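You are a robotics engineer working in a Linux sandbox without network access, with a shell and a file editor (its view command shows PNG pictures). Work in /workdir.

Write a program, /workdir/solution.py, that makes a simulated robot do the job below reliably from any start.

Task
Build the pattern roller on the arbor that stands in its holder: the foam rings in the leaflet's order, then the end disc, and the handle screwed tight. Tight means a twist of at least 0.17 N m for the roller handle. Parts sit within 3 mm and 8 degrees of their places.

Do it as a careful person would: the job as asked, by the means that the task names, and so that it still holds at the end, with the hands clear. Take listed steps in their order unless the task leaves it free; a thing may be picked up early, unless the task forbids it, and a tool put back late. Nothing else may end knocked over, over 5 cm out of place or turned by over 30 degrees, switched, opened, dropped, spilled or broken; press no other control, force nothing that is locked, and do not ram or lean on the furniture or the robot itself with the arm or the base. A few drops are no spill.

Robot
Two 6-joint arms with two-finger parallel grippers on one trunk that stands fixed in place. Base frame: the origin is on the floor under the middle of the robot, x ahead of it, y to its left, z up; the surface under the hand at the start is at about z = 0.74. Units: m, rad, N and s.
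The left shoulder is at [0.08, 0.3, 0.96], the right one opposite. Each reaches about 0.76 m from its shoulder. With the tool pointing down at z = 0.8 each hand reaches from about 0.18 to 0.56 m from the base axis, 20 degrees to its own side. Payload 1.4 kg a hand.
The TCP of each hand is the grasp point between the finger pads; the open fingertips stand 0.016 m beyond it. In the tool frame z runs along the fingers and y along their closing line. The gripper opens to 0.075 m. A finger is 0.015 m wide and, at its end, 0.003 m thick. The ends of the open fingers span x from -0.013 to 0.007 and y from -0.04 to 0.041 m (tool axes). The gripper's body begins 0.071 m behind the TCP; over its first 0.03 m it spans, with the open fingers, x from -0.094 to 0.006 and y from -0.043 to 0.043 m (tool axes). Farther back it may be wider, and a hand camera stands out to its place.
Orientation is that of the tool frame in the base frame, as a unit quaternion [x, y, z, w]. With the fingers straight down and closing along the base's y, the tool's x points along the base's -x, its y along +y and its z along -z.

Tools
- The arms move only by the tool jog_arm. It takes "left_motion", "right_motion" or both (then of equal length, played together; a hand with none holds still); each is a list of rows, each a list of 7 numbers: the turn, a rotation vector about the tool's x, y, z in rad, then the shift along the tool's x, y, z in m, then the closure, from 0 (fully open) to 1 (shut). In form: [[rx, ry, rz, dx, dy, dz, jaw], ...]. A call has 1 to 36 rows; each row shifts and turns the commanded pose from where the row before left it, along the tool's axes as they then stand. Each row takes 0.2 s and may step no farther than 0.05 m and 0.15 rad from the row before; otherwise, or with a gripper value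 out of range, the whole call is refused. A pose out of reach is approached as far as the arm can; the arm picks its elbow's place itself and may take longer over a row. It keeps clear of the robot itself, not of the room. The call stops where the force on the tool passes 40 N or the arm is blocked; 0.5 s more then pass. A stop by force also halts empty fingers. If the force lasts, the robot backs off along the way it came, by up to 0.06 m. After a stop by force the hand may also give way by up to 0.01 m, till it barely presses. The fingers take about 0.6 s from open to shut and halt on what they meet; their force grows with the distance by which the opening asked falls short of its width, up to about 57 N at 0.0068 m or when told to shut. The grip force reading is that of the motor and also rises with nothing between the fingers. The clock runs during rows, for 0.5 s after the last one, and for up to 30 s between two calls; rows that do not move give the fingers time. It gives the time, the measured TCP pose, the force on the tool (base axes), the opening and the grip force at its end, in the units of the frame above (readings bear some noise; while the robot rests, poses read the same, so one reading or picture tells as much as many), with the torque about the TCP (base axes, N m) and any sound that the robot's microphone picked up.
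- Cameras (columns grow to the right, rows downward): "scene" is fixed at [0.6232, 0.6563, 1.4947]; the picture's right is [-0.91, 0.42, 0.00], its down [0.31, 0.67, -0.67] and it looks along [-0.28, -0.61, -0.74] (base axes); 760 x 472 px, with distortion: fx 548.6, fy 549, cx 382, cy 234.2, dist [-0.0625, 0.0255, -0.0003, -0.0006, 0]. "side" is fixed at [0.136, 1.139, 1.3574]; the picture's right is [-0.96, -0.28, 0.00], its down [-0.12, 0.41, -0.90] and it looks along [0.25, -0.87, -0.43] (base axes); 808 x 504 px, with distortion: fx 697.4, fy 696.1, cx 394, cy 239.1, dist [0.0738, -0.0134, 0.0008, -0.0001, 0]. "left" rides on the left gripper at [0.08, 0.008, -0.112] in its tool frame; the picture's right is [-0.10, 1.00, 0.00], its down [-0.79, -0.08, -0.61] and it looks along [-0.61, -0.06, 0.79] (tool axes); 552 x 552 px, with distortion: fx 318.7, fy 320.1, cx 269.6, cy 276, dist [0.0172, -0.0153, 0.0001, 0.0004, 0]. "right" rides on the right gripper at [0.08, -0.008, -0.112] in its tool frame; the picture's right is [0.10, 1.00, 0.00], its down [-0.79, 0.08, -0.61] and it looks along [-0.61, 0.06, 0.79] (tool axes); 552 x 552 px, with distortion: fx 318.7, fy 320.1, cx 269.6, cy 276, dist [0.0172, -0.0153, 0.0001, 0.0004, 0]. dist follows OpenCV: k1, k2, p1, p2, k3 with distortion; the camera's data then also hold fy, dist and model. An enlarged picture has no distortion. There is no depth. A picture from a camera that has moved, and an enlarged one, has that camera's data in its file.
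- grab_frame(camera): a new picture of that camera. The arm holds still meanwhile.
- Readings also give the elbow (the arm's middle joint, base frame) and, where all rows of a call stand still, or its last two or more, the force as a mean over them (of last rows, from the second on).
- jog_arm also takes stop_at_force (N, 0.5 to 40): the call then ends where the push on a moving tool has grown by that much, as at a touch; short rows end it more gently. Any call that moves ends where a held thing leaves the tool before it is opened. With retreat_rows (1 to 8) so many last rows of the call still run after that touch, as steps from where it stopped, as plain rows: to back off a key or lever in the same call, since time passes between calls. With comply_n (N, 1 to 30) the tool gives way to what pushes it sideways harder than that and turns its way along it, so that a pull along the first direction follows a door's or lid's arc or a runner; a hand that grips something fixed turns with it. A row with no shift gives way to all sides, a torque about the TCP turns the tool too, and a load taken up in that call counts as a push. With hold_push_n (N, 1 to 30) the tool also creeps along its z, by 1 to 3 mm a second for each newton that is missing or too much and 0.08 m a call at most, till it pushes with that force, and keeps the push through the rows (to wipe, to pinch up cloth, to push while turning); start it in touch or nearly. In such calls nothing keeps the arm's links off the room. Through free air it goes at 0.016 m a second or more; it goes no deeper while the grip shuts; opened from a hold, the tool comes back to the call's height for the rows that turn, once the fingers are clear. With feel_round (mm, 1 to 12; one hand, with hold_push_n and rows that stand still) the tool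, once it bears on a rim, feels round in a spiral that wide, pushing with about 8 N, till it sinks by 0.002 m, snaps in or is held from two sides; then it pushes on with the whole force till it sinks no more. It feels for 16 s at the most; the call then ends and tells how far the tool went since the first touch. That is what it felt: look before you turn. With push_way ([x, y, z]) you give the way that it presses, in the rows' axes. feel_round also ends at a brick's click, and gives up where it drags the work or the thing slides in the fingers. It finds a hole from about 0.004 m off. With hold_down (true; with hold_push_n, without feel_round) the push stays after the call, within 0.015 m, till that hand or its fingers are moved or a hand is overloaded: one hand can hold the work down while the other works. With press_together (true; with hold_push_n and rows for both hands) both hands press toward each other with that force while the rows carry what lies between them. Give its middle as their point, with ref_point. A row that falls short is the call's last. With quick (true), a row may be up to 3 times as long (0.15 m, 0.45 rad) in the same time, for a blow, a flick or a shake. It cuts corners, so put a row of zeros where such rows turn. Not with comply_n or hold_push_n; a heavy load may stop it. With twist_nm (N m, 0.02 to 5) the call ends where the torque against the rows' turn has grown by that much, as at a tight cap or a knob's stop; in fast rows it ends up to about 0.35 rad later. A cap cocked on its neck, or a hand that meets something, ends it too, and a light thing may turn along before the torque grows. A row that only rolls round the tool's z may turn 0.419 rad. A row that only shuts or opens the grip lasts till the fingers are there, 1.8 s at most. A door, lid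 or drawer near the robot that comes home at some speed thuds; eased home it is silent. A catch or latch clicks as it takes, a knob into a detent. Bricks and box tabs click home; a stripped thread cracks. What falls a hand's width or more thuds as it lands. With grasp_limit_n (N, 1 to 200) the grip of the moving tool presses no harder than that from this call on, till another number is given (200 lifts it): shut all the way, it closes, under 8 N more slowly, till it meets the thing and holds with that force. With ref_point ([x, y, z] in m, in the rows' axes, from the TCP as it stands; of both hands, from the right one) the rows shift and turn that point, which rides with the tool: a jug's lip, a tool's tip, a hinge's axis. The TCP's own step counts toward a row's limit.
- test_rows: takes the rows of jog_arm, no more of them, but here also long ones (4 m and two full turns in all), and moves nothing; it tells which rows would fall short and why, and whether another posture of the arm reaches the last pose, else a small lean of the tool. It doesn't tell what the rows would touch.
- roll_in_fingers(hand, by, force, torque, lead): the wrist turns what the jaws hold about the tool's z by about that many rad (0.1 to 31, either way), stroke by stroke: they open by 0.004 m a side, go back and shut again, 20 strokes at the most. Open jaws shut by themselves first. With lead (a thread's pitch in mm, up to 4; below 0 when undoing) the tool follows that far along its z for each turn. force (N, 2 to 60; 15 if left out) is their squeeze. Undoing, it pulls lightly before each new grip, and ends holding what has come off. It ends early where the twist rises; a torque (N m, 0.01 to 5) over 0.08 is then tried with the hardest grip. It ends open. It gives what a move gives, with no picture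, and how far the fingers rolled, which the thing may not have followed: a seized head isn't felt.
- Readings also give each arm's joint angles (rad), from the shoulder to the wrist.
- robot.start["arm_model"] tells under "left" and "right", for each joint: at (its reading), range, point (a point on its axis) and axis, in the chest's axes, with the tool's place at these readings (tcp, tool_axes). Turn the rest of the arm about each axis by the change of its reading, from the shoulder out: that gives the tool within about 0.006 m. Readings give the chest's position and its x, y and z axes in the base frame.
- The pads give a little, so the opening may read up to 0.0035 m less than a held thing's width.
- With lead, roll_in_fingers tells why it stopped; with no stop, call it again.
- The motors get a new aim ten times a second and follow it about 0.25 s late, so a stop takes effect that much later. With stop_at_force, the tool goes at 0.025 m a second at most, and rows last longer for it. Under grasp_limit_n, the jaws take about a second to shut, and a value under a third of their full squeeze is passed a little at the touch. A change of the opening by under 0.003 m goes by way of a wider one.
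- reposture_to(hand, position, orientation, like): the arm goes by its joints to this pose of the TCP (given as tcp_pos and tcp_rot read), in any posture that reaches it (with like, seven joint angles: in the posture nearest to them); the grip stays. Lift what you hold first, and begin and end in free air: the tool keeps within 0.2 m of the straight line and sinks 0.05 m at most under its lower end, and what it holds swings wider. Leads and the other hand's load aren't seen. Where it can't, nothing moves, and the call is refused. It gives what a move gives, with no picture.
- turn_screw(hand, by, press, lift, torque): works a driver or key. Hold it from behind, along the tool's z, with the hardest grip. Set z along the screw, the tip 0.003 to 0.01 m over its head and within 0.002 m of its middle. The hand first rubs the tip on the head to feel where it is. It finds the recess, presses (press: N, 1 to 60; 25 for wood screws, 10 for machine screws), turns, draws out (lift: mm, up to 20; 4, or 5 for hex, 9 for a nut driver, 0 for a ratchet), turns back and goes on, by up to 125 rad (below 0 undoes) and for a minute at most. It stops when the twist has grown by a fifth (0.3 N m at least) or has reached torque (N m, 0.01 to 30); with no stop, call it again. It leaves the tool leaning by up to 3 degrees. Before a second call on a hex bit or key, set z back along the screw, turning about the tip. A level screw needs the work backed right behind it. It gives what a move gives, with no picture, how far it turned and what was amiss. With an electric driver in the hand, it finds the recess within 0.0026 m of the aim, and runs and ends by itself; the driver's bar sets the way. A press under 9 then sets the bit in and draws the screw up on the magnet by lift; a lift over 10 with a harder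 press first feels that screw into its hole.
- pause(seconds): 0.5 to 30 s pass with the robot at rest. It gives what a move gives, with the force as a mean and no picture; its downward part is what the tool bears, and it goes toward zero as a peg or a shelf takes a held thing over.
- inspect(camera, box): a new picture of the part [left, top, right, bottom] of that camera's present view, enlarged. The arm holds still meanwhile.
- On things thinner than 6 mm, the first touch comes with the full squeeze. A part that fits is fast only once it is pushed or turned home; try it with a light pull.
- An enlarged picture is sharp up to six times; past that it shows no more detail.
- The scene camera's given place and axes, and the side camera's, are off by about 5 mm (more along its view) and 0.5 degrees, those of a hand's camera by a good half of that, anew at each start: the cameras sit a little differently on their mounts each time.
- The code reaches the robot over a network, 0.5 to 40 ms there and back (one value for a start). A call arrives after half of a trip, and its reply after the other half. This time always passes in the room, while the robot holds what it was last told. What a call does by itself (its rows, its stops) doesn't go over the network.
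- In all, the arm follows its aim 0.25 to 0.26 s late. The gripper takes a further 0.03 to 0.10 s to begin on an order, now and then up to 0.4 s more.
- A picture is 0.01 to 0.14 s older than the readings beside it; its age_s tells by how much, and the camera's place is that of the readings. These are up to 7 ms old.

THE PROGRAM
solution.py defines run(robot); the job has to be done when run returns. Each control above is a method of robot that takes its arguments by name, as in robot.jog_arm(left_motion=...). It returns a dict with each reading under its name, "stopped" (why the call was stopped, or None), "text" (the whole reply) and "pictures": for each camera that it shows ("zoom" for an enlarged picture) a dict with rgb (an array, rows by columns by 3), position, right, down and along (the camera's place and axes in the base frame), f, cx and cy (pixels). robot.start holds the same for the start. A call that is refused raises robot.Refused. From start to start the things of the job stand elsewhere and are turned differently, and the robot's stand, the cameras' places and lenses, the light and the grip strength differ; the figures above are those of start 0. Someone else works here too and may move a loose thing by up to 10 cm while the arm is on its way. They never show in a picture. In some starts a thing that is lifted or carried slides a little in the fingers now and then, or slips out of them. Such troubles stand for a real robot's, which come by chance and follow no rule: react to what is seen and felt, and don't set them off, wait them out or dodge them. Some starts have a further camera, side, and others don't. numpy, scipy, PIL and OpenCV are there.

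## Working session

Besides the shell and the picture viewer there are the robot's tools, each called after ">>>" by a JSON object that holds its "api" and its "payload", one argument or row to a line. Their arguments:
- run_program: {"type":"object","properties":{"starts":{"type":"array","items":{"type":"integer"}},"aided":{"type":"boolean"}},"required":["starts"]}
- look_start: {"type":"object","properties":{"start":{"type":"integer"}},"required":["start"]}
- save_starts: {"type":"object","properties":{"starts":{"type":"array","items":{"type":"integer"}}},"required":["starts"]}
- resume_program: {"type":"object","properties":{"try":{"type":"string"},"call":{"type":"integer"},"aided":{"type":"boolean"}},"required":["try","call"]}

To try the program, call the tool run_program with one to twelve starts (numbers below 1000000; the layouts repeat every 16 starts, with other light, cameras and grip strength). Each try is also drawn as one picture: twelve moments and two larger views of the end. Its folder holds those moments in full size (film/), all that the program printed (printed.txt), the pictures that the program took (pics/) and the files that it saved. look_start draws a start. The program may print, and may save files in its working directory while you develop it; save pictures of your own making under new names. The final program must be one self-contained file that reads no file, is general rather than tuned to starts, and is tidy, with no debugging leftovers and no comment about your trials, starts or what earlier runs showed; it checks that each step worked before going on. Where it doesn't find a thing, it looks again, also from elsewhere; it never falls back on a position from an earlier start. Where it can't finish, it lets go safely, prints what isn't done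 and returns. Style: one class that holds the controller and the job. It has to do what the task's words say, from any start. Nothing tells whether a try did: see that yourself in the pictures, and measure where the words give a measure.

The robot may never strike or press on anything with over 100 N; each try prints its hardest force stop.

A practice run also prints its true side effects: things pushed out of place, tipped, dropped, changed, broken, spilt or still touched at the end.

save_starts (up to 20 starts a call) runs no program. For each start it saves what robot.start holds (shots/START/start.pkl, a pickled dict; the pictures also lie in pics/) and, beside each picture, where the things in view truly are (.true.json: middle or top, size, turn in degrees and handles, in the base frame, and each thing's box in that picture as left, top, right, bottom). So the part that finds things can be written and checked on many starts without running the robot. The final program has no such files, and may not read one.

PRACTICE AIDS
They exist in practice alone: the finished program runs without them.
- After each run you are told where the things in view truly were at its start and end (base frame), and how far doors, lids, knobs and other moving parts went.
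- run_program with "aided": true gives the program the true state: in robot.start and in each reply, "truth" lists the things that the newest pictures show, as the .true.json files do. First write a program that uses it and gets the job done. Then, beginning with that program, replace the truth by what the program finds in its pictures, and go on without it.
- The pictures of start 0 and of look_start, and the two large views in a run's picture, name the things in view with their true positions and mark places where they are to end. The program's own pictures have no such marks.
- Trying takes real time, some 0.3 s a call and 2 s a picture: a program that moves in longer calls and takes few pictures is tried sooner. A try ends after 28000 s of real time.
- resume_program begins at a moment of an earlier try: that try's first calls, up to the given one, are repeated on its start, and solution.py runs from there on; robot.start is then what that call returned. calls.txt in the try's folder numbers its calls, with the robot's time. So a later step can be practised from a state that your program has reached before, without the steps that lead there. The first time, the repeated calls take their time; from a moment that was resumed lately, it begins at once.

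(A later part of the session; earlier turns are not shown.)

>>> {"api": "run_program", "payload": {
  "starts": [26,27,29,30,32,35,36,39],
  "aided": true
}}

```text
start 26: the program ran to its end; ended at 499 s after 118 calls; force stops 0; side effects: roller arbor tipped; picture: runs/017_start26/film.png
truly, at the start (base frame, m): dotted ring middle [0.53, 0.284, 0.748], turned 120.0 degrees; ribbed ring middle [0.45, 0.231, 0.748], turned 70.0 degrees; diamond pattern ring middle [0.619, 0.195, 0.748], turned 163.0 degrees; striped ring middle [0.637, -0.126, 0.748], turned 84.0 degrees; diamond pattern ring middle [0.364, 0.05, 0.748], turned 165.0 degrees; ribbed ring middle [0.266, 0.189, 0.748], turned 89.0 degrees; dotted ring middle [0.609, 0.076, 0.748], turned 20.0 degrees; end disc middle [0.291, 0.061, 0.745], turned 50.0 degrees; roller handle middle [0.409, -0.049, 0.77], turned -95.0 degrees; ball castor middle [0.4, -0.31, 0.759], turned 90.0 degrees; ball castor middle [0.4, -0.254, 0.759], turned 90.0 degrees; ball castor middle [0.46, -0.282, 0.759], turned 90.0 degrees; ball castor middle [0.4, -0.366, 0.759], turned 90.0 degrees; ball castor middle [0.46, -0.338, 0.759], turned 90.0 degrees; baren sole middle [0.45, -0.5, 0.784], turned -90.0 degrees; roller arbor middle [0.46, 0.1, 0.847], turned -90.0 degrees
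truly, at the end (base frame, m): dotted ring middle [0.528, 0.257, 0.764], turned 122.0 degrees; ribbed ring middle [0.45, 0.231, 0.748], turned 70.0 degrees; diamond pattern ring middle [0.619, 0.195, 0.748], turned 163.0 degrees; striped ring middle [0.637, -0.126, 0.748], turned 84.0 degrees; diamond pattern ring middle [0.364, 0.05, 0.748], turned 165.0 degrees; ribbed ring middle [0.266, 0.189, 0.748], turned 89.0 degrees; dotted ring middle [0.455, 0.347, 0.748], turned 45.0 degrees; end disc middle [0.291, 0.061, 0.745], turned 50.0 degrees; roller handle middle [0.409, -0.049, 0.77], turned -95.0 degrees; bed rest middle [0.455, 0.44, 0.763], turned 0.0 degrees; red clamp block middle [0.455, 0.499, 0.751], turned -90.0 degrees; white spacer block middle [0.455, 0.557, 0.762], turned -90.0 degrees; black saddle block middle [0.455, 0.615, 0.752], turned -90.0 degrees; hand wheel middle [0.553, 0.473, 0.774], turned -180.0 degrees; thumb nut middle [0.55, 0.553, 0.747], turned 90.0 degrees; thumb nut middle [0.55, 0.615, 0.747], turned 90.0 degrees
Trouble: test drop
Trouble: the left arm fell short: out of reach
Trouble: the arbor is not seen under the hand
Trouble: the arbor is not seen under the hand
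Trouble: the arbor is not seen under the hand
Not done: putting on the dotted part, putting on the ribbed part, putting on the diamond part, putting on the striped part, putting on the diamond part, putting on the ribbed part, putting on the dotted part, putting on the disc part, putting on the handle part, tightening the handle

start 27: the program ran to its end; ended at 544 s after 171 calls; force stops 0; side effects: roller arbor tipped; picture: runs/017_start27/film.png
truly, at the start (base frame, m): dotted ring middle [0.482, 0.044, 0.748], turned -137.0 degrees; ribbed ring middle [0.39, 0.169, 0.748], turned -156.0 degrees; diamond pattern ring middle [0.498, 0.295, 0.748], turned -129.0 degrees; striped ring middle [0.598, -0.051, 0.748], turned 125.0 degrees; diamond pattern ring middle [0.586, 0.293, 0.748], turned 121.0 degrees; ribbed ring middle [0.54, 0.415, 0.748], turned 167.0 degrees; dotted ring middle [0.385, 0.403, 0.748], turned 105.0 degrees; end disc middle [0.385, 0.015, 0.745], turned -64.0 degrees; roller handle middle [0.569, 0.071, 0.77], turned -18.0 degrees; ball castor middle [0.45, -0.316, 0.759], turned 90.0 degrees; ball castor middle [0.45, -0.26, 0.759], turned 90.0 degrees; ball castor middle [0.45, -0.204, 0.759], turned 90.0 degrees; ball castor middle [0.51, -0.288, 0.759], turned 90.0 degrees; ball castor middle [0.51, -0.232, 0.759], turned 90.0 degrees; baren sole middle [0.5, -0.45, 0.784], turned -90.0 degrees; roller arbor middle [0.51, 0.15, 0.847], turned -90.0 degrees
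truly, at the end (base frame, m): dotted ring middle [0.482, 0.044, 0.748], turned -137.0 degrees; ribbed ring middle [0.628, 0.275, 0.763], turned -50.0 degrees; diamond pattern ring middle [0.454, 0.32, 0.748], turned -154.0 degrees; striped ring middle [0.598, -0.051, 0.748], turned 125.0 degrees; diamond pattern ring middle [0.641, 0.286, 0.763], turned -50.0 degrees; ribbed ring middle [0.54, 0.415, 0.748], turned 167.0 degrees; dotted ring middle [0.614, 0.263, 0.763], turned -49.0 degrees; end disc middle [0.385, 0.015, 0.745], turned -64.0 degrees; roller handle middle [0.569, 0.071, 0.77], turned -18.0 degrees; baren sole middle [0.5, -0.45, 0.784], turned -90.0 degrees; ball castor middle [0.45, -0.316, 0.759], turned 90.0 degrees; ball castor middle [0.45, -0.26, 0.759], turned 90.0 degrees; ball castor middle [0.51, -0.288, 0.759], turned 90.0 degrees; ball castor middle [0.45, -0.204, 0.759], turned 90.0 degrees; ball castor middle [0.51, -0.232, 0.759], turned 90.0 degrees
Trouble: test drop
Trouble: the left arm fell short: out of reach
Trouble: the arbor is not seen under the hand
Trouble: the arbor is not seen under the hand
Trouble: the arbor is not seen under the hand
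Not done: putting on the diamond part, putting on the striped part, putting on the diamond part, putting on the ribbed part, putting on the dotted part, putting on the disc part, putting on the handle part, tightening the handle

start 29: the program ran to its end; ended at 784 s after 260 calls; force stops 0; side effects: none; picture: runs/017_start29/film.png
truly, at the start (base frame, m): dotted ring middle [0.376, -0.05, 0.748], turned 67.0 degrees; ribbed ring middle [0.547, -0.147, 0.748], turned 12.0 degrees; diamond pattern ring middle [0.689, -0.072, 0.748], turned -32.0 degrees; striped ring middle [0.656, 0.035, 0.748], turned 142.0 degrees; diamond pattern ring middle [0.423, -0.277, 0.748], turned -116.0 degrees; ribbed ring middle [0.552, 0.242, 0.748], turned -23.0 degrees; dotted ring middle [0.384, 0.17, 0.748], turned 80.0 degrees; end disc middle [0.704, 0.143, 0.745], turned 145.0 degrees; roller handle middle [0.534, 0.138, 0.77], turned -113.0 degrees; white spacer block middle [0.555, 0.457, 0.762], turned -90.0 degrees; roller arbor middle [0.56, 0.0, 0.847], turned -90.0 degrees; black saddle block middle [0.555, 0.515, 0.752], turned -90.0 degrees; red clamp block middle [0.555, 0.399, 0.751], turned -90.0 degrees; bed rest middle [0.555, 0.34, 0.763], turned 0.0 degrees; ball castor middle [0.5, -0.354, 0.759], turned 90.0 degrees
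truly, at the end (base frame, m): dotted ring middle [0.376, -0.05, 0.748], turned 67.0 degrees; ribbed ring middle [0.56, 0.0, 0.835], turned 0.0 degrees; diamond pattern ring middle [0.56, 0.0, 0.883], turned 1.0 degrees; striped ring middle [0.656, 0.035, 0.748], turned 142.0 degrees; diamond pattern ring middle [0.561, 0.001, 0.867], turned -90.0 degrees; ribbed ring middle [0.56, 0.0, 0.851], turned 0.0 degrees; dotted ring middle [0.56, 0.001, 0.819], turned 0.0 degrees; end disc middle [0.704, 0.143, 0.745], turned 145.0 degrees; roller handle middle [0.534, 0.138, 0.77], turned -113.0 degrees; white spacer block middle [0.555, 0.457, 0.762], turned -90.0 degrees; black saddle block middle [0.555, 0.515, 0.752], turned -90.0 degrees; red clamp block middle [0.555, 0.399, 0.751], turned -90.0 degrees; bed rest middle [0.555, 0.34, 0.763], turned 0.0 degrees
Trouble: test drop
Trouble: the ribbed ring 2 is not seen on its seat
Trouble: the ribbed ring 1 is not seen in the right hand
Trouble: test drop
Trouble: the diamond ring 1 is not seen on its seat
Trouble: the diamond ring 2 is not seen in the right hand
Trouble: the diamond ring 2 is not seen on its seat
Trouble: the diamond ring 1 is out of reach
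Not done: putting on the diamond part, putting on the striped part, putting on the diamond part, putting on the ribbed part, putting on the dotted part, putting on the disc part, putting on the handle part, tightening the handle

start 30: the program ran to its end; ended at 477 s after 168 calls; force stops 0; side effects: roller arbor tipped; picture: runs/017_start30/film.png
truly, at the start (base frame, m): dotted ring middle [0.414, -0.512, 0.748], turned 110.0 degrees; ribbed ring middle [0.387, -0.597, 0.748], turned -59.0 degrees; diamond pattern ring middle [0.446, -0.084, 0.748], turned 48.0 degrees; striped ring middle [0.43, -0.233, 0.748], turned 94.0 degrees; diamond pattern ring middle [0.549, -0.484, 0.748], turned -10.0 degrees; ribbed ring middle [0.582, -0.053, 0.748], turned -46.0 degrees; dotted ring middle [0.67, -0.198, 0.748], turned -5.0 degrees; end disc middle [0.651, -0.353, 0.745], turned -87.0 degrees; roller handle middle [0.576, -0.293, 0.77], turned -176.0 degrees; roller arbor middle [0.502, -0.361, 0.847], turned -135.0 degrees; ball castor middle [0.209, -0.569, 0.759], turned 45.0 degrees; ball castor middle [0.17, -0.608, 0.759], turned 45.0 degrees; ball castor middle [0.232, -0.631, 0.759], turned 45.0 degrees; ball castor middle [0.192, -0.67, 0.759], turned 45.0 degrees; ball castor middle [0.13, -0.648, 0.759], turned 45.0 degrees
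truly, at the end (base frame, m): dotted ring middle [0.456, -0.434, 0.748], turned 115.0 degrees; ribbed ring middle [0.311, -0.121, 0.763], turned 63.0 degrees; diamond pattern ring middle [0.354, -0.144, 0.763], turned -118.0 degrees; striped ring middle [0.34, -0.137, 0.763], turned -118.0 degrees; diamond pattern ring middle [0.325, -0.129, 0.763], turned -118.0 degrees; ribbed ring middle [0.582, -0.053, 0.748], turned -46.0 degrees; dotted ring middle [0.297, -0.114, 0.763], turned 63.0 degrees; end disc middle [0.651, -0.353, 0.745], turned -87.0 degrees; roller handle middle [0.576, -0.293, 0.77], turned -176.0 degrees; ball castor middle [0.209, -0.569, 0.759], turned 45.0 degrees; ball castor middle [0.232, -0.631, 0.759], turned 45.0 degrees; ball castor middle [0.17, -0.608, 0.759], turned 45.0 degrees; ball castor middle [0.192, -0.67, 0.759], turned 45.0 degrees; ball castor middle [0.13, -0.648, 0.759], turned 45.0 degrees; roller arbor middle [0.315, -0.123, 0.763], turned 62.0 degrees; baren sole middle [0.071, -0.778, 0.784], turned -135.0 degrees
Trouble: test drop
Trouble: test drop
Trouble: the right arm fell short: out of reach
Trouble: the diamond ring 1 is out of reach
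Trouble: the diamond ring 1 is out of reach
Trouble: the diamond ring 1 is out of reach
Not done: putting on the diamond part, putting on the ribbed part, putting on the dotted part, putting on the disc part, putting on the handle part, tightening the handle

start 32: the program ran to its end; ended at 764 s after 294 calls; force stops 0; side effects: none; picture: runs/017_start32/film.png
truly, at the start (base frame, m): dotted ring middle [0.431, 0.355, 0.748], turned 107.0 degrees; ribbed ring middle [0.311, -0.186, 0.748], turned -170.0 degrees; diamond pattern ring middle [0.407, 0.217, 0.748], turned -142.0 degrees; striped ring middle [0.604, -0.129, 0.748], turned 175.0 degrees; diamond pattern ring middle [0.356, 0.06, 0.748], turned -165.0 degrees; ribbed ring middle [0.332, 0.307, 0.748], turned 166.0 degrees; dotted ring middle [0.522, -0.01, 0.748], turned 173.0 degrees; end disc middle [0.371, -0.04, 0.745], turned -26.0 degrees; roller handle middle [0.484, 0.155, 0.77], turned 119.0 degrees; ball castor middle [0.4, -0.31, 0.759], turned 90.0 degrees; ball castor middle [0.4, -0.254, 0.759], turned 90.0 degrees; ball castor middle [0.4, -0.366, 0.759], turned 90.0 degrees; ball castor middle [0.46, -0.282, 0.759], turned 90.0 degrees; ball castor middle [0.46, -0.338, 0.759], turned 90.0 degrees; baren sole middle [0.45, -0.5, 0.784], turned -90.0 degrees; roller arbor middle [0.46, 0.1, 0.847], turned -90.0 degrees
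truly, at the end (base frame, m): dotted ring middle [0.497, 0.156, 0.763], turned -170.0 degrees; ribbed ring middle [0.46, 0.1, 0.835], turned -90.0 degrees; diamond pattern ring middle [0.46, 0.099, 0.851], turned 179.0 degrees; striped ring middle [0.461, 0.1, 0.867], turned -180.0 degrees; diamond pattern ring middle [0.46, 0.1, 0.883], turned 179.0 degrees; ribbed ring middle [0.46, 0.099, 0.899], turned 180.0 degrees; dotted ring middle [0.46, 0.1, 0.819], turned 179.0 degrees; end disc middle [0.371, -0.04, 0.745], turned -26.0 degrees; roller handle middle [0.505, 0.189, 0.752], turned 144.0 degrees; ball castor middle [0.4, -0.366, 0.759], turned 90.0 degrees; baren sole middle [0.45, -0.5, 0.784], turned -90.0 degrees; ball castor middle [0.4, -0.31, 0.759], turned 90.0 degrees; ball castor middle [0.46, -0.338, 0.759], turned 90.0 degrees; ball castor middle [0.4, -0.254, 0.759], turned 90.0 degrees; ball castor middle [0.46, -0.282, 0.759], turned 90.0 degrees
Trouble: a pose is out of the left arm's reach
Trouble: a pose is out of the left arm's reach
Trouble: test drop
Trouble: test drop
Trouble: the ribbed ring 1 is not seen in the right hand
Trouble: the right arm fell short: out of reach
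Trouble: the dotted ring 1 is out of reach
Trouble: the dotted ring 1 is out of reach
Trouble: the dotted ring 1 is out of reach
Trouble: the dotted ring 1 is out of reach
Trouble: the dotted ring 1 is out of reach
Not done: putting on the dotted part, putting on the disc part, putting on the handle part, tightening the handle

start 35: the program ran to its end; ended at 714 s after 268 calls; force stops 0; side effects: none; picture: runs/017_start35/film.png
truly, at the start (base frame, m): dotted ring middle [0.363, 0.109, 0.748], turned 106.0 degrees; ribbed ring middle [0.639, -0.015, 0.748], turned -41.0 degrees; diamond pattern ring middle [0.31, 0.396, 0.748], turned -7.0 degrees; striped ring middle [0.692, 0.084, 0.748], turned -58.0 degrees; diamond pattern ring middle [0.434, 0.08, 0.748], turned -6.0 degrees; ribbed ring middle [0.568, 0.223, 0.748], turned 162.0 degrees; dotted ring middle [0.485, 0.409, 0.748], turned 156.0 degrees; end disc middle [0.684, 0.268, 0.745], turned 103.0 degrees; roller handle middle [0.527, 0.016, 0.77], turned 137.0 degrees; ball castor middle [0.45, -0.316, 0.759], turned 90.0 degrees; ball castor middle [0.45, -0.26, 0.759], turned 90.0 degrees; ball castor middle [0.51, -0.288, 0.759], turned 90.0 degrees; ball castor middle [0.45, -0.204, 0.759], turned 90.0 degrees; ball castor middle [0.51, -0.232, 0.759], turned 90.0 degrees; baren sole middle [0.5, -0.45, 0.784], turned -90.0 degrees; roller arbor middle [0.51, 0.15, 0.847], turned -90.0 degrees
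truly, at the end (base frame, m): dotted ring middle [0.51, 0.149, 0.819], turned 91.0 degrees; ribbed ring middle [0.639, -0.015, 0.748], turned -41.0 degrees; diamond pattern ring middle [0.51, 0.15, 0.851], turned -90.0 degrees; striped ring middle [0.461, 0.297, 0.748], turned -75.0 degrees; diamond pattern ring middle [0.51, 0.15, 0.867], turned 89.0 degrees; ribbed ring middle [0.51, 0.15, 0.835], turned 89.0 degrees; dotted ring middle [0.485, 0.409, 0.748], turned 156.0 degrees; end disc middle [0.684, 0.268, 0.745], turned 103.0 degrees; roller handle middle [0.527, 0.016, 0.77], turned 137.0 degrees; baren sole middle [0.5, -0.45, 0.784], turned -90.0 degrees; ball castor middle [0.45, -0.316, 0.759], turned 90.0 degrees; ball castor middle [0.45, -0.26, 0.759], turned 90.0 degrees; ball castor middle [0.51, -0.288, 0.759], turned 90.0 degrees; ball castor middle [0.45, -0.204, 0.759], turned 90.0 degrees; ball castor middle [0.51, -0.232, 0.759], turned 90.0 degrees
Trouble: something is in the left hand's way
Trouble: test drop
Trouble: test drop
Trouble: the diamond ring 2 is not seen in the left hand
Trouble: the diamond ring 2 is not seen on its seat
Trouble: the diamond ring 2 is not seen on its seat
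Trouble: the diamond ring 2 is not seen on its seat
Not done: putting on the diamond part, putting on the ribbed part, putting on the dotted part, putting on the disc part, putting on the handle part, tightening the handle

start 36: the program ran to its end; ended at 1980 s after 840 calls; force stops 0; side effects: none; picture: runs/017_start36/film.png
truly, at the start (base frame, m): dotted ring middle [0.549, 0.361, 0.748], turned -112.0 degrees; ribbed ring middle [0.276, -0.171, 0.748], turned 163.0 degrees; diamond pattern ring middle [0.196, 0.212, 0.748], turned -44.0 degrees; striped ring middle [0.381, 0.048, 0.748], turned -137.0 degrees; diamond pattern ring middle [0.58, -0.177, 0.748], turned 94.0 degrees; ribbed ring middle [0.315, 0.324, 0.748], turned -39.0 degrees; dotted ring middle [0.292, 0.169, 0.748], turned -155.0 degrees; end disc middle [0.529, 0.236, 0.745], turned -48.0 degrees; roller handle middle [0.449, 0.045, 0.77], turned 20.0 degrees; ball castor middle [0.4, -0.31, 0.759], turned 90.0 degrees; ball castor middle [0.4, -0.254, 0.759], turned 90.0 degrees; ball castor middle [0.4, -0.366, 0.759], turned 90.0 degrees; ball castor middle [0.46, -0.282, 0.759], turned 90.0 degrees; ball castor middle [0.46, -0.338, 0.759], turned 90.0 degrees; baren sole middle [0.45, -0.5, 0.784], turned -90.0 degrees; roller arbor middle [0.46, 0.1, 0.847], turned -90.0 degrees
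truly, at the end (base frame, m): dotted ring middle [0.46, 0.1, 0.819], turned 180.0 degrees; ribbed ring middle [0.46, 0.101, 0.835], turned -180.0 degrees; diamond pattern ring middle [0.196, 0.212, 0.748], turned -44.0 degrees; striped ring middle [0.459, 0.348, 0.748], turned -147.0 degrees; diamond pattern ring middle [0.46, 0.1, 0.851], turned 180.0 degrees; ribbed ring middle [0.315, 0.324, 0.748], turned -39.0 degrees; dotted ring middle [0.292, 0.169, 0.748], turned -155.0 degrees; end disc middle [0.529, 0.236, 0.745], turned -48.0 degrees; roller handle middle [0.449, 0.045, 0.77], turned 20.0 degrees; ball castor middle [0.4, -0.366, 0.759], turned 90.0 degrees; baren sole middle [0.45, -0.5, 0.784], turned -90.0 degrees; ball castor middle [0.4, -0.31, 0.759], turned 90.0 degrees; ball castor middle [0.46, -0.338, 0.759], turned 90.0 degrees; ball castor middle [0.4, -0.254, 0.759], turned 90.0 degrees; ball castor middle [0.46, -0.282, 0.759], turned 90.0 degrees; white spacer block middle [0.455, 0.557, 0.762], turned -90.0 degrees
Trouble: test drop
Trouble: no diamond part could be taken
Trouble: the diamond ring 2 is not seen in the left hand
Trouble: no diamond part could be taken
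Trouble: no diamond part could be taken
Trouble: no diamond part could be taken
Not done: putting on the diamond part, putting on the ribbed part, putting on the dotted part, putting on the disc part, putting on the handle part, tightening the handle

start 39: the program ran to its end; ended at 525 s after 236 calls; force stops 0; side effects: roller arbor is still touched; picture: runs/017_start39/film.png
truly, at the start (base frame, m): dotted ring middle [0.478, -0.126, 0.748], turned 144.0 degrees; ribbed ring middle [0.584, -0.182, 0.748], turned -24.0 degrees; diamond pattern ring middle [0.583, 0.114, 0.748], turned 171.0 degrees; striped ring middle [0.564, -0.042, 0.748], turned 157.0 degrees; diamond pattern ring middle [0.477, -0.281, 0.748], turned 18.0 degrees; ribbed ring middle [0.53, 0.216, 0.748], turned -84.0 degrees; dotted ring middle [0.371, 0.141, 0.748], turned -66.0 degrees; end disc middle [0.344, -0.054, 0.745], turned -82.0 degrees; roller handle middle [0.318, -0.114, 0.77], turned 171.0 degrees; roller arbor middle [0.46, -0.05, 0.847], turned -90.0 degrees; bed rest middle [0.455, 0.29, 0.763], turned 0.0 degrees; ball castor middle [0.4, -0.404, 0.759], turned 90.0 degrees; red clamp block middle [0.455, 0.349, 0.751], turned -90.0 degrees; ball castor middle [0.46, -0.432, 0.759], turned 90.0 degrees; ball castor middle [0.4, -0.46, 0.759], turned 90.0 degrees; hand wheel middle [0.553, 0.323, 0.774], turned -180.0 degrees
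truly, at the end (base frame, m): dotted ring middle [0.478, -0.126, 0.748], turned 144.0 degrees; ribbed ring middle [0.493, 0.072, 0.829], turned 5.0 degrees; diamond pattern ring middle [0.504, 0.063, 0.874], turned -176.0 degrees; striped ring middle [0.5, 0.066, 0.859], turned -176.0 degrees; diamond pattern ring middle [0.496, 0.068, 0.844], turned 91.0 degrees; ribbed ring middle [0.508, 0.06, 0.889], turned -176.0 degrees; dotted ring middle [0.489, 0.074, 0.813], turned -89.0 degrees; end disc middle [0.344, -0.054, 0.745], turned -82.0 degrees; roller handle middle [0.318, -0.114, 0.77], turned 171.0 degrees; roller arbor middle [0.495, 0.069, 0.84], turned -89.0 degrees; bed rest middle [0.455, 0.29, 0.763], turned 0.0 degrees; roller leaflet middle [0.795, 0.015, 0.873], turned -86.0 degrees; hand wheel middle [0.553, 0.323, 0.774], turned -180.0 degrees; red clamp block middle [0.455, 0.349, 0.751], turned -90.0 degrees; white spacer block middle [0.455, 0.407, 0.762], turned -90.0 degrees; thumb nut middle [0.55, 0.403, 0.747], turned 90.0 degrees
Trouble: test drop
Trouble: test drop
Trouble: the left arm fell short: out of reach
Trouble: the left arm fell short: out of reach
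Trouble: the left arm fell short: out of reach
Trouble: the left arm fell short: out of reach
Trouble: the left arm fell short: out of reach
Not done: putting on the ribbed part, putting on the dotted part, putting on the disc part, putting on the handle part, tightening the handle
```

```bash
cd /workdir && ls && wc -l src/*.py && cat build.py && cat x5.py
```

```text
__pycache__
build.py
cal1.py
cal2.py
cal3.py
col1.py
core.py
dev.py
draw.py
geo1.py
kin.py
lg
mont.py
pics
pnp0.py
rp.py
runs
shots
solution.py
src
src_v1
src_v2
start0
sub.py
summ.py
t1.py
t2.py
t_drag.py
t_enter.py
t_fing.py
t_geo.py
t_lag.py
t_lag2.py
t_moves.py
t_scene.py
t_slide.py
t_tw.py
tmp
vis.py
x1.py
x2.py
x3.py
x4.py
x5.py
xlib.py
  201 src/a_head.py
  167 src/b_est.py
  303 src/c_see.py
  284 src/d_move.py
   90 src/e_survey.py
  177 src/f_job.py
  199 src/g_mount.py
   75 src/h_run.py
 1496 total
import glob,sys
src=''.join(open(f).read() for f in sorted(glob.glob('/workdir/src/*.py')))
open('/workdir/core.py','w').write(src)
if len(sys.argv)>1:
    if sys.argv[1]=='final': open('/workdir/solution.py','w').write(src)
    else: open('/workdir/solution.py','w').write(src+'\n\n'+open('/workdir/dev.py').read()+'\n\n'+(open(sys.argv[1]).read() if sys.argv[1]!='dev' else ''))
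class Dropper(Dev):
    def drop(s, hand, phase):
        key = (len(s.stack), phase)
        if key in DROPS:
            DROPS.remove(key); arm = s.arms[hand]; n = arm.held
            s.grip(hand, arm.width + 0.008, 3); s.grip(hand, 0, 6); s.look('scene'); log('>> DROPPED', n, phase)
            log('NOW', [(t['centre'], t['yaw'], t['tilt']) for t in TAP.truth or [] if {'handle': 'roller handle'}.get(n, s.things[n].kind) in t['name']])
            raise RuntimeError('test drop')
    def bring(s, hand):
        s.drop(hand, 'lift')
        y = super().bring(hand)
        if (len(s.stack), 'carry') in DROPS:
            a = RNG.uniform(0, 6.28); s.straight(hand, shifted(s.tool(hand), RNG.uniform(.04, .12) * np.array([np.cos(a), np.sin(a), 0]) + .02 * unit((s.tool(hand)[:3, 3] - s.arms[hand].points[0]))))
            s.drop(hand, 'carry')
        s.drop(hand, 'over'); return y
    def line_up(s, hand, *a):
        super().line_up(hand, *a); s.drop(hand, 'lined')
def run(robot):
    global DROPS, RNG
    RNG = np.random.default_rng(int(robot.start['pictures']['scene']['rgb'].sum()))
    ph = ['lift', 'carry', 'over', 'lined']
    DROPS = [(int(i), str(RNG.choice(ph))) for i in [*RNG.choice(7, 3, replace=False), 7, 8]]
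    b = begin(robot); b.__class__ = Dropper; log('DROPS', DROPS)
    try: b.run()
    except Exception: log(traceback.format_exc()); raise
    log('END', f't={b.reply.get("t")} real={time.time() - T0:.0f} cpu={time.process_time():.0f}')
```

```bash
cd /workdir && cat src/a_head.py src/b_est.py
```

```text
"""Builds the pattern roller: seven foam rings, the end disc and the handle, screwed tight.

One Kalman filter holds the errors of the arms and cameras and the pose of every part. It is fed by
fitting the parts' edges to pictures. Poses are 4 x 4 matrices; a small change of a pose is six
numbers, the turn and then the shift. A part's frame lies in the middle of its underside.
"""
import contextlib
import functools
import itertools
from types import SimpleNamespace as Record

import cv2
import numpy as np
from numpy.linalg import inv, norm, solve
from scipy.spatial import ConvexHull
from scipy.spatial.transform import Rotation

HANDS = ("left", "right")
JOINTS = [0, 1, 3, 4, 5, 6]
UP = np.array([0.0, 0.0, 1.0])
TABLE = 0.74

LEAFLET = ("dotted", "ribbed", "diamond", "striped", "diamond", "ribbed", "dotted")
ORDER = (*LEAFLET, "disc", "handle")
HUES = {"dotted": (189, 24, 0.35), "ribbed": (46, 13, 0.58), "diamond": (335, 23, 0.35), "striped": (269, 33, 0.27)}
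RING_HEIGHT, DISC_HEIGHT, HANDLE_HEIGHT = 0.016, 0.010, 0.060
FLANGE, SHAFT_TOP, STUD_TOP = 0.071, 0.182, 0.208
PITCH = 0.00125
POSTS = {"ring": [(0.024, RING_HEIGHT)], "disc": [(0.02, DISC_HEIGHT)], "handle": [(0.014, HANDLE_HEIGHT)],
         "holder": [(0.05, 0.007), (0.026, FLANGE)], "arbor": [(0.01, STUD_TOP)]}
ARBOR_PLAY = np.array([0.006, 0.006, 0.015, 0.0003, 0.0003, 0.0002])
CLUTTER_HEIGHT = 0.06

PLATFORM = np.array([[0.04, 0.0, 0.822], [0.135, 0.438, 0.038]])
MAST = (-0.048, 0.0, 0.04, 2.0)
DRAG = np.array([[0.007, 0.029, 0.015, 0.023, 0.015, 0.015], [-0.007, -0.033, -0.024, -0.022, -0.015, -0.015]])
SCATTER = np.array([0.0015, 0.002, 0.005, 0.003, 0.0015, 0.003])
ASTRAY = np.array([0.011, 0.02, 0.028, 0.022, 0.016, 0.018])
SLACK = np.array([0.002, 0.0015, 0.0015, 0.0025, 0.003, 0.0035])
SLACK_TRAVEL = np.array([0.02, 0.3, 0.3, 0.3, 0.03, 0.03])
STRETCH = np.array([-9, -9, 0.42, -9, -9, -9])
PAD = np.array([-0.001, 0, 0.0105])
FINGER_BALLS = np.array([[x, r, z, r + 0.001] for z, back, r in (
    (0.014, -0.007, 0.002), (0.004, -0.016, 0.003), (-0.008, -0.027, 0.004), (-0.022, -0.04, 0.006),
    (-0.04, -0.056, 0.01), (-0.058, -0.08, 0.014)) for x in np.linspace(back + r, 0.006 - r, 4)])

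TILTS = (-38, -32, -24, -12, 0, 10, 15, 20, 25, 30, 34, 38, 41, 44, 47, 50, 53, 57)
GRIP_HEIGHT = {"disc": 0.01, "handle": 0.026}
OPENING = {"disc": 0.06, "handle": 0.048}
HOVER = 0.06
PALM_DEPTH = 0.075
DETOUR = 1.5
CREEP = np.array([0.006, 0.02, 0.006, 0.0007, 0.0001, 0.0007])
GENTLE, FIRM = 20, 42
TIGHT = 0.24
EASE = 0.07

CELL = 0.004
GRID = np.stack(np.meshgrid(np.arange(0.05, 0.9, CELL), np.arange(-0.9, 0.9, CELL), [TABLE], indexing="ij"), -1)[:, :, 0]


def turn(vector):
    return Rotation.from_rotvec(vector).as_matrix()


def frame(position=(0, 0, 0), rotation=np.eye(3)):
    position = np.asarray(position, float)
    pose = np.zeros(np.broadcast_shapes(position.shape[:-1], rotation.shape[:-2]) + (4, 4))
    pose[..., :3, :3], pose[..., :3, 3], pose[..., 3, 3] = rotation, position, 1
    return pose


def upright(position, yaw):
    return frame(position, turn(np.multiply.outer(yaw, UP)))


def nudge(pose, change):
    return frame(pose[..., :3, 3] + change[..., 3:], turn(change[..., :3]) @ pose[..., :3, :3])


def shifted(pose, shift):
    return frame(pose[..., :3, 3] + shift, pose[..., :3, :3])


def lifted(tool, height):
    """A tool pose moved straight up, or back along its fingers if they are tilted inward."""
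    return shifted(tool, height * np.where(tool[..., 2, :1] > 0, -tool[..., :3, 2], UP))


def difference(pose, base):
    """The change that nudges base into pose."""
    rotation = pose[..., :3, :3] @ np.swapaxes(base[..., :3, :3], -1, -2)
    return np.concatenate([Rotation.from_matrix(rotation).as_rotvec(), pose[..., :3, 3] - base[..., :3, 3]], -1)


def carry(pose, points):
    return points @ np.swapaxes(pose[..., :3, :3], -1, -2) + pose[..., None, :3, 3]


def unit(vectors):
    return vectors / np.maximum(norm(vectors, axis=-1, keepdims=True), 1e-12)


def wrap(angle, period=2 * np.pi):
    return (angle + period / 2) % period - period / 2


def yaw_of(pose):
    return np.arctan2(pose[..., 1, 0], pose[..., 0, 0])


def attitude(heading, tilt):
    """The tool's axes with the closing line level and the fingers tilted from straight down toward the heading."""
    return turn(np.multiply.outer(heading, UP)) @ turn(np.multiply.outer(np.pi - tilt, [0, 1, 0]))


def sweep(swings):
    """All pairs of these swings (in degrees) and the tilts, in rad."""
    return (np.radians(grid).ravel() for grid in np.meshgrid(swings, TILTS, indexing="ij"))


def worst(costs, before, after):
    """The highest cost from so many rows before each row to so many after it."""
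    return np.max([np.roll(costs, by, 0) for by in range(-after, before + 1)], 0)


def closure(width):
    return float(np.clip(1 - width / 0.075, 0, 1))


def lathe(sides, *profile, phase=0.0):
    """Corners of regular polygons round z, one for each (half width, height) of the profile."""
    angles = (np.arange(sides) + 0.5) * 2 * np.pi / sides + phase
    grow = 1 / np.cos(np.pi / sides) if sides < 12 else 1.001
    return np.array([[r * grow * np.cos(a), r * grow * np.sin(a), z] for r, z in profile for a in angles])


def edge_samples(start, end, face_a, face_b):
    """Rows of point, direction and the normals of the two faces, about one for each millimetre."""
    count = max(1, round(norm(end - start) / 0.001))
    return [np.r_[start + (end - start) * (i + 0.5) / count, unit(end - start), face_a, face_b] for i in range(count)]


def shape(solids, hole=None, core=(), keep=None):
    """A model made of convex solids. core: points that show its colour; keep: picks the edges to use."""
    planes, balls, rows = [], [], []
    for corners in solids:
        hull = ConvexHull(corners)
        planes.append(np.unique(hull.equations.round(7), axis=0))
        balls.append(np.r_[corners.mean(0), norm(corners - corners.mean(0), axis=1).max()])
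        for a, k in np.ndindex(hull.neighbors.shape):
            b = hull.neighbors[a, k]
            if a < b and hull.equations[a, :3] @ hull.equations[b, :3] < 0.9999:
                ends = corners[np.delete(hull.simplices[a], k)]
                rows += edge_samples(*ends, hull.equations[a, :3], hull.equations[b, :3])
    for rim, face in hole or ():
        for start, end in zip(rim, np.roll(rim, 1, 0)):
            rows += edge_samples(start, end, face, face / 2)
    rows = np.array(rows)
    return Record(planes=planes, balls=np.array(balls), edges=rows[keep(rows)] if keep else rows,
                  core=np.array(core, float).reshape(-1, 3))


def ring_shape(pattern=()):
    """Of a ring, the edges that run round it or round its hole are used."""
    def keep(rows):
        return (norm(rows[:, :2], axis=1) < 0.015) | (abs(np.cross(unit(rows[:, :3] * [1, 1, 0]), rows[:, 3:6])[:, 2]) > 0.9)

    return shape([lathe(48, (0.0225, 0), (0.0225, RING_HEIGHT)), *pattern],
                 [(lathe(4, (0.00735, RING_HEIGHT)), UP), (lathe(4, (0.00735, 0)), -UP)], lathe(16, (0.018, 0.011)), keep)


def part_shapes():
    rib = np.array(list(itertools.product((0.022, 0.024), (-0.0015, 0.0015), (0.001, RING_HEIGHT - 0.001))))
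    return {
        **dict.fromkeys(("dotted", "diamond"), ring_shape()),
        "ribbed": ring_shape(rib @ turn(angle * UP) for angle in np.radians(range(0, 360, 15))),
        "striped": ring_shape(lathe(48, (0.024, z), (0.024, z + 0.003)) for z in (0.0015, 0.0065, 0.0115)),
        "disc": shape([lathe(48, (0.02, 0), (0.02, DISC_HEIGHT))],
                      [(lathe(36, (0.0045, DISC_HEIGHT)), UP), (lathe(36, (0.0045, 0)), -UP)],
                      lathe(16, (0.015, 0.006))),
        "handle": shape([lathe(6, (0.01, 0), (0.012, 0.002), (0.012, 0.058), (0.01, HANDLE_HEIGHT))],
                        [(lathe(36, (0.004, 0)), -UP)], lathe(6, (0.007, 0.008), (0.007, 0.03), (0.007, 0.052))),
        "holder": shape([lathe(4, (0.04, 0), (0.04, 0.006)), lathe(6, (0.0222, 0.006), (0.0222, 0.048)),
                         lathe(6, (0.012, 0.048), (0.012, 0.066)), lathe(48, (0.02, 0.066), (0.02, FLANGE))],
                        core=np.r_[lathe(4, (0.026, 0.006)), lathe(12, (0.035, 0.006))]),
        "arbor": shape([lathe(4, (0.007, FLANGE), (0.007, SHAFT_TOP - 0.003), (0.004, SHAFT_TOP)),
                        lathe(24, (0.00395, SHAFT_TOP), (0.00395, STUD_TOP - 0.0015), (0.003, STUD_TOP))]),
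    }


@functools.cache
def finger_shape(width):
    """Both fingers at this opening, in the tool's frame. The outline of their tips serves as edges."""
    cuts = [np.array([[x, width / 2 + y, z] for x in (back, 0.0056) for y in (inner, outer)])
            for z, back, inner, outer in ((0.0159, -0.0057, 0.0004, 0.0033), (-0.013, -0.031, 0.001, 0.0085),
                                          (-0.068, -0.08, 0.003, 0.032))]
    return shape([np.r_[cuts[i], cuts[i + 1]] * [1, side, 1] for i in (0, 1) for side in (-1, 1)],
                 keep=lambda rows: (rows[:, 2] > -0.012) & ((rows[:, 0] < 0.0055) | (abs(rows[:, 1]) > width / 2 + 0.0012)))


class RollerBuilder:
    """The controller and the job."""

    def __init__(self, robot):
        self.robot = robot
        self.random = np.random.default_rng(0)
        self.shapes = part_shapes()
        self.x, self.cov, self.slots = np.zeros(0), np.zeros((0, 0)), {}
        self.things, self.arms = {}, {}
        self.lenses = {name: self.lens(picture) for name, picture in robot.start["pictures"].items()}
        self.fixed_cameras = [name for name in ("scene", "side") if name in self.lenses]
        for name in self.fixed_cameras:
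            self.add_state(name, [0.012] * 3 + [0.008] * 3)
        for hand in HANDS:
            self.add_arm(hand)
        for name in ("holder", "arbor", "disc", "handle"):
            self.add_thing(name, name, self.shapes[name])
        self.rings = [f"{kind} ring {LEAFLET[:i].count(kind) + 1}" for i, kind in enumerate(LEAFLET)]
        for name, kind in zip(self.rings, LEAFLET):
            self.add_thing(name, kind, self.shapes[kind])
        self.parts, self.stack = self.rings + ["disc", "handle"], []
        self.bare, self.room = np.zeros(GRID.shape[:2], np.uint8), np.zeros(GRID.shape[:2])
        self.reply = robot.start

    # ----- what is known: the filter -----

    def add_state(self, name, spread):
        self.slots[name] = np.arange(len(self.x), len(self.x) + len(spread))
        self.x = np.r_[self.x, np.zeros(len(spread))]
        self.cov = np.diag(np.r_[np.diag(self.cov), np.square(spread)])

    def add_thing(self, name, kind, model, parent=None, pose=None):
        self.things[name] = Record(kind=kind, shape=model, parent=parent, pose=pose, moves=0, touched=False)
        self.add_state(name, np.zeros(6))

    def add_arm(self, hand):
        start = self.robot.start
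        model = start["arm_model"][hand]
        chest = frame(start["chest position"], np.array(start["chest axes"], float).T)
        tool = chest @ frame(model["tcp"], Rotation.from_matrix(np.array(model["tool_axes"]).T).as_matrix())
        angles = np.array(model["at"])[JOINTS]
        self.arms[hand] = Record(
            zero=angles, limits=np.array(model["range"])[JOINTS], tool=tool,
            points=carry(chest, np.array(model["point"])[JOINTS]),
            axes=unit(np.array(model["axis"])[JOINTS] @ chest[:3, :3].T),
            mount=inv(tool) @ self.lenses[hand].pose, q=angles, aim=angles, jaw=0.0,
            width=start[hand + "_gripper_width"], held=None, drag=DRAG.copy(), rest=None)
        self.add_state(hand + " offsets", [0.015, 0.03, 0.03, 0.05, 0.05, 0.05])
        self.add_state(hand + " sag", [0, 0.04, 0.04, 0.03, 0.03, 0])
        self.add_state(hand + " slack", SLACK)
        self.add_state(hand + " base", [0.01] * 3 + [0.012] * 3)
        self.add_state(hand + " eye", [0.007] * 3 + [0.004] * 3)
        self.add_thing(hand + " fingers", "fingers", finger_shape(0.075), hand, np.eye(4))
        self.arms[hand].body = self.body_of(self.arms[hand])

    def links(self, hand, q):
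        """For joint angles (or many sets of them): how each link has moved since the start."""
        arm = self.arms[hand]
        q = np.asarray(q)
        rotations = turn(((q - arm.zero)[..., None] * arm.axes).reshape(-1, 3)).reshape(q.shape + (3, 3))
        steps = frame(arm.points - (rotations @ arm.points[..., None])[..., 0], rotations)
        for joint in range(1, 6):
            steps[..., joint, :, :] = steps[..., joint - 1, :, :] @ steps[..., joint, :, :]
        return steps

    def forward(self, hand, q):
        """The tool's pose as the motors reckon it, and its change per joint angle."""
        arm, links = self.arms[hand], self.links(hand, q)
        tool = links[..., 5, :, :] @ arm.tool
        axes = (links[..., :3, :3] @ arm.axes[..., None])[..., 0]
        points = (links[..., :3, :3] @ arm.points[..., None])[..., 0] + links[..., :3, 3]
        return tool, np.swapaxes(np.concatenate([axes, np.cross(axes, tool[..., None, :3, 3] - points)], -1), -1, -2)

    def tool(self, hand, q=None, x=None):
        """The tool's true pose at the joint readings q."""
        q = self.arms[hand].q if q is None else q
        x = self.x if x is None else x
        offsets, sag, slack, base = (x[..., self.slots[f"{hand} {name}"]] for name in ("offsets", "sag", "slack", "base"))
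        levers = self.forward(hand, q)[1][..., 5, :]
        foot = frame(self.arms[hand].points[0])
        return nudge(foot, base) @ inv(foot) @ self.forward(hand, q + offsets + slack + sag * levers)[0]

    def pose(self, name, x=None):
        x = self.x if x is None else x
        if name is None:
            return np.eye(4)
        if name in HANDS:
            return self.tool(name, x=x)
        thing = self.things[name]
        return self.pose(thing.parent, x) @ nudge(thing.pose, x[..., self.slots[name]])

    def relative(self, name, base, x=None):
        return inv(self.pose(base, x)) @ self.pose(name, x)

    def eye(self, camera, x=None):
        x = self.x if x is None else x
        if camera in HANDS:
            return self.tool(camera, x=x) @ nudge(self.arms[camera].mount, x[..., self.slots[camera + " eye"]])
        return nudge(self.lenses[camera].pose, x[..., self.slots[camera]])

    def linearise(self, function, x=None):
        """A pose that depends on the state, and its change per state variable."""
        x = self.x if x is None else x
        poses = function(x + 1e-6 * np.eye(len(x) + 1, len(x), -1))
        return poses[0], difference(poses[1:], poses[0]).T / 1e-6

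    def doubt(self, name, base):
        slope = self.linearise(lambda x: self.relative(name, base, x))[1]
        return np.sqrt(np.abs(np.diag(slope @ self.cov @ slope.T)))

    def correct(self, function, seen, weight, pull=np.zeros(6)):
        """Kalman update: the pose function(x) was seen as given, with this information matrix."""
        x = self.x
        for _ in range(3):
            pose, slope = self.linearise(function, x)
            gain = self.cov @ slope.T @ inv(np.eye(6) + weight @ slope @ self.cov @ slope.T)
            x = self.x + gain @ (weight @ (difference(seen, pose) + slope @ (x - self.x)) + pull)
        cov = self.cov - gain @ weight @ slope @ self.cov
        self.x, self.cov = x, (cov + cov.T) / 2

    def loosen(self, name, spread):
        slot = self.slots[name]
        self.cov[slot, slot] += np.square(spread)

    def assume(self, name, parent, pose, spread=np.zeros(6)):
        """Drops what was known of a thing and takes it to be at this pose (None: unknown)."""
        thing, slot = self.things[name], self.slots[name]
        thing.parent, thing.pose = parent, pose
        self.x[slot], self.cov[slot], self.cov[:, slot] = 0, 0, 0
        self.loosen(name, spread)

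    def hand_over(self, name, parent):
        """From now on the thing moves with this parent."""
        pose, slope = self.linearise(lambda x: self.relative(name, parent, x))
        change = np.eye(len(self.x))
        change[self.slots[name]] = slope
        cov = change @ self.cov @ change.T
        self.assume(name, parent, pose)
        self.cov = cov

    def known(self):
        return [name for name, thing in self.things.items() if thing.pose is not None]

    @staticmethod
    def body_of(arm):
        """Balls that cover the arm at its start: the link of each, its middle and its radius."""
        shoulder, elbow, wrist = arm.points[1:4]
        bend = elbow + 0.25 * (wrist - elbow) + 0.04 * unit(np.cross(wrist - elbow, arm.axes[2]))
        rows = [[0, *arm.points[0] - depth * UP, 0.04] for depth in (0, 0.04)]
        rows += [[1, *point, 0.04] for point in np.linspace(shoulder, elbow, 8)]
        rows += [[2, *point, 0.04] for point in np.r_[[elbow], np.linspace(bend, wrist, 7)]]
        rows += [[3, *point, 0.04] for point in (arm.points[4] - 0.015 * arm.tool[:3, 0], (wrist + arm.points[4]) / 2)]
        hand = [[-0.044, 0, z, 0.034] for z in (-0.185, -0.15, -0.115)]
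        hand += [[x, y, -0.08, 0.017] for x in np.linspace(-0.08, -0.008, 4) for y in np.linspace(-0.05, 0.05, 5)]
        hand += [[x, arm.mount[1, 3], -0.122, 0.009] for x in np.linspace(-0.005, 0.065, 6)]
        hand += [[0.088, arm.mount[1, 3], -0.122, 0.018]]
        hand = np.array(hand)
        return np.r_[rows, np.c_[np.full(len(hand), 5), carry(arm.tool, hand[:, :3]), hand[:, 3]]]

    def body(self, hand, q):
        """The middles of the arm's balls at the joint readings q."""
        arm = self.arms[hand]
        links = self.links(hand, q)
        links[..., 5, :, :] = self.tool(hand, q) @ inv(arm.tool)
        links = links[..., arm.body[:, 0].astype(int), :, :]
        return (links[..., :3, :3] @ arm.body[:, 1:4, None])[..., 0] + links[..., :3, 3]
```

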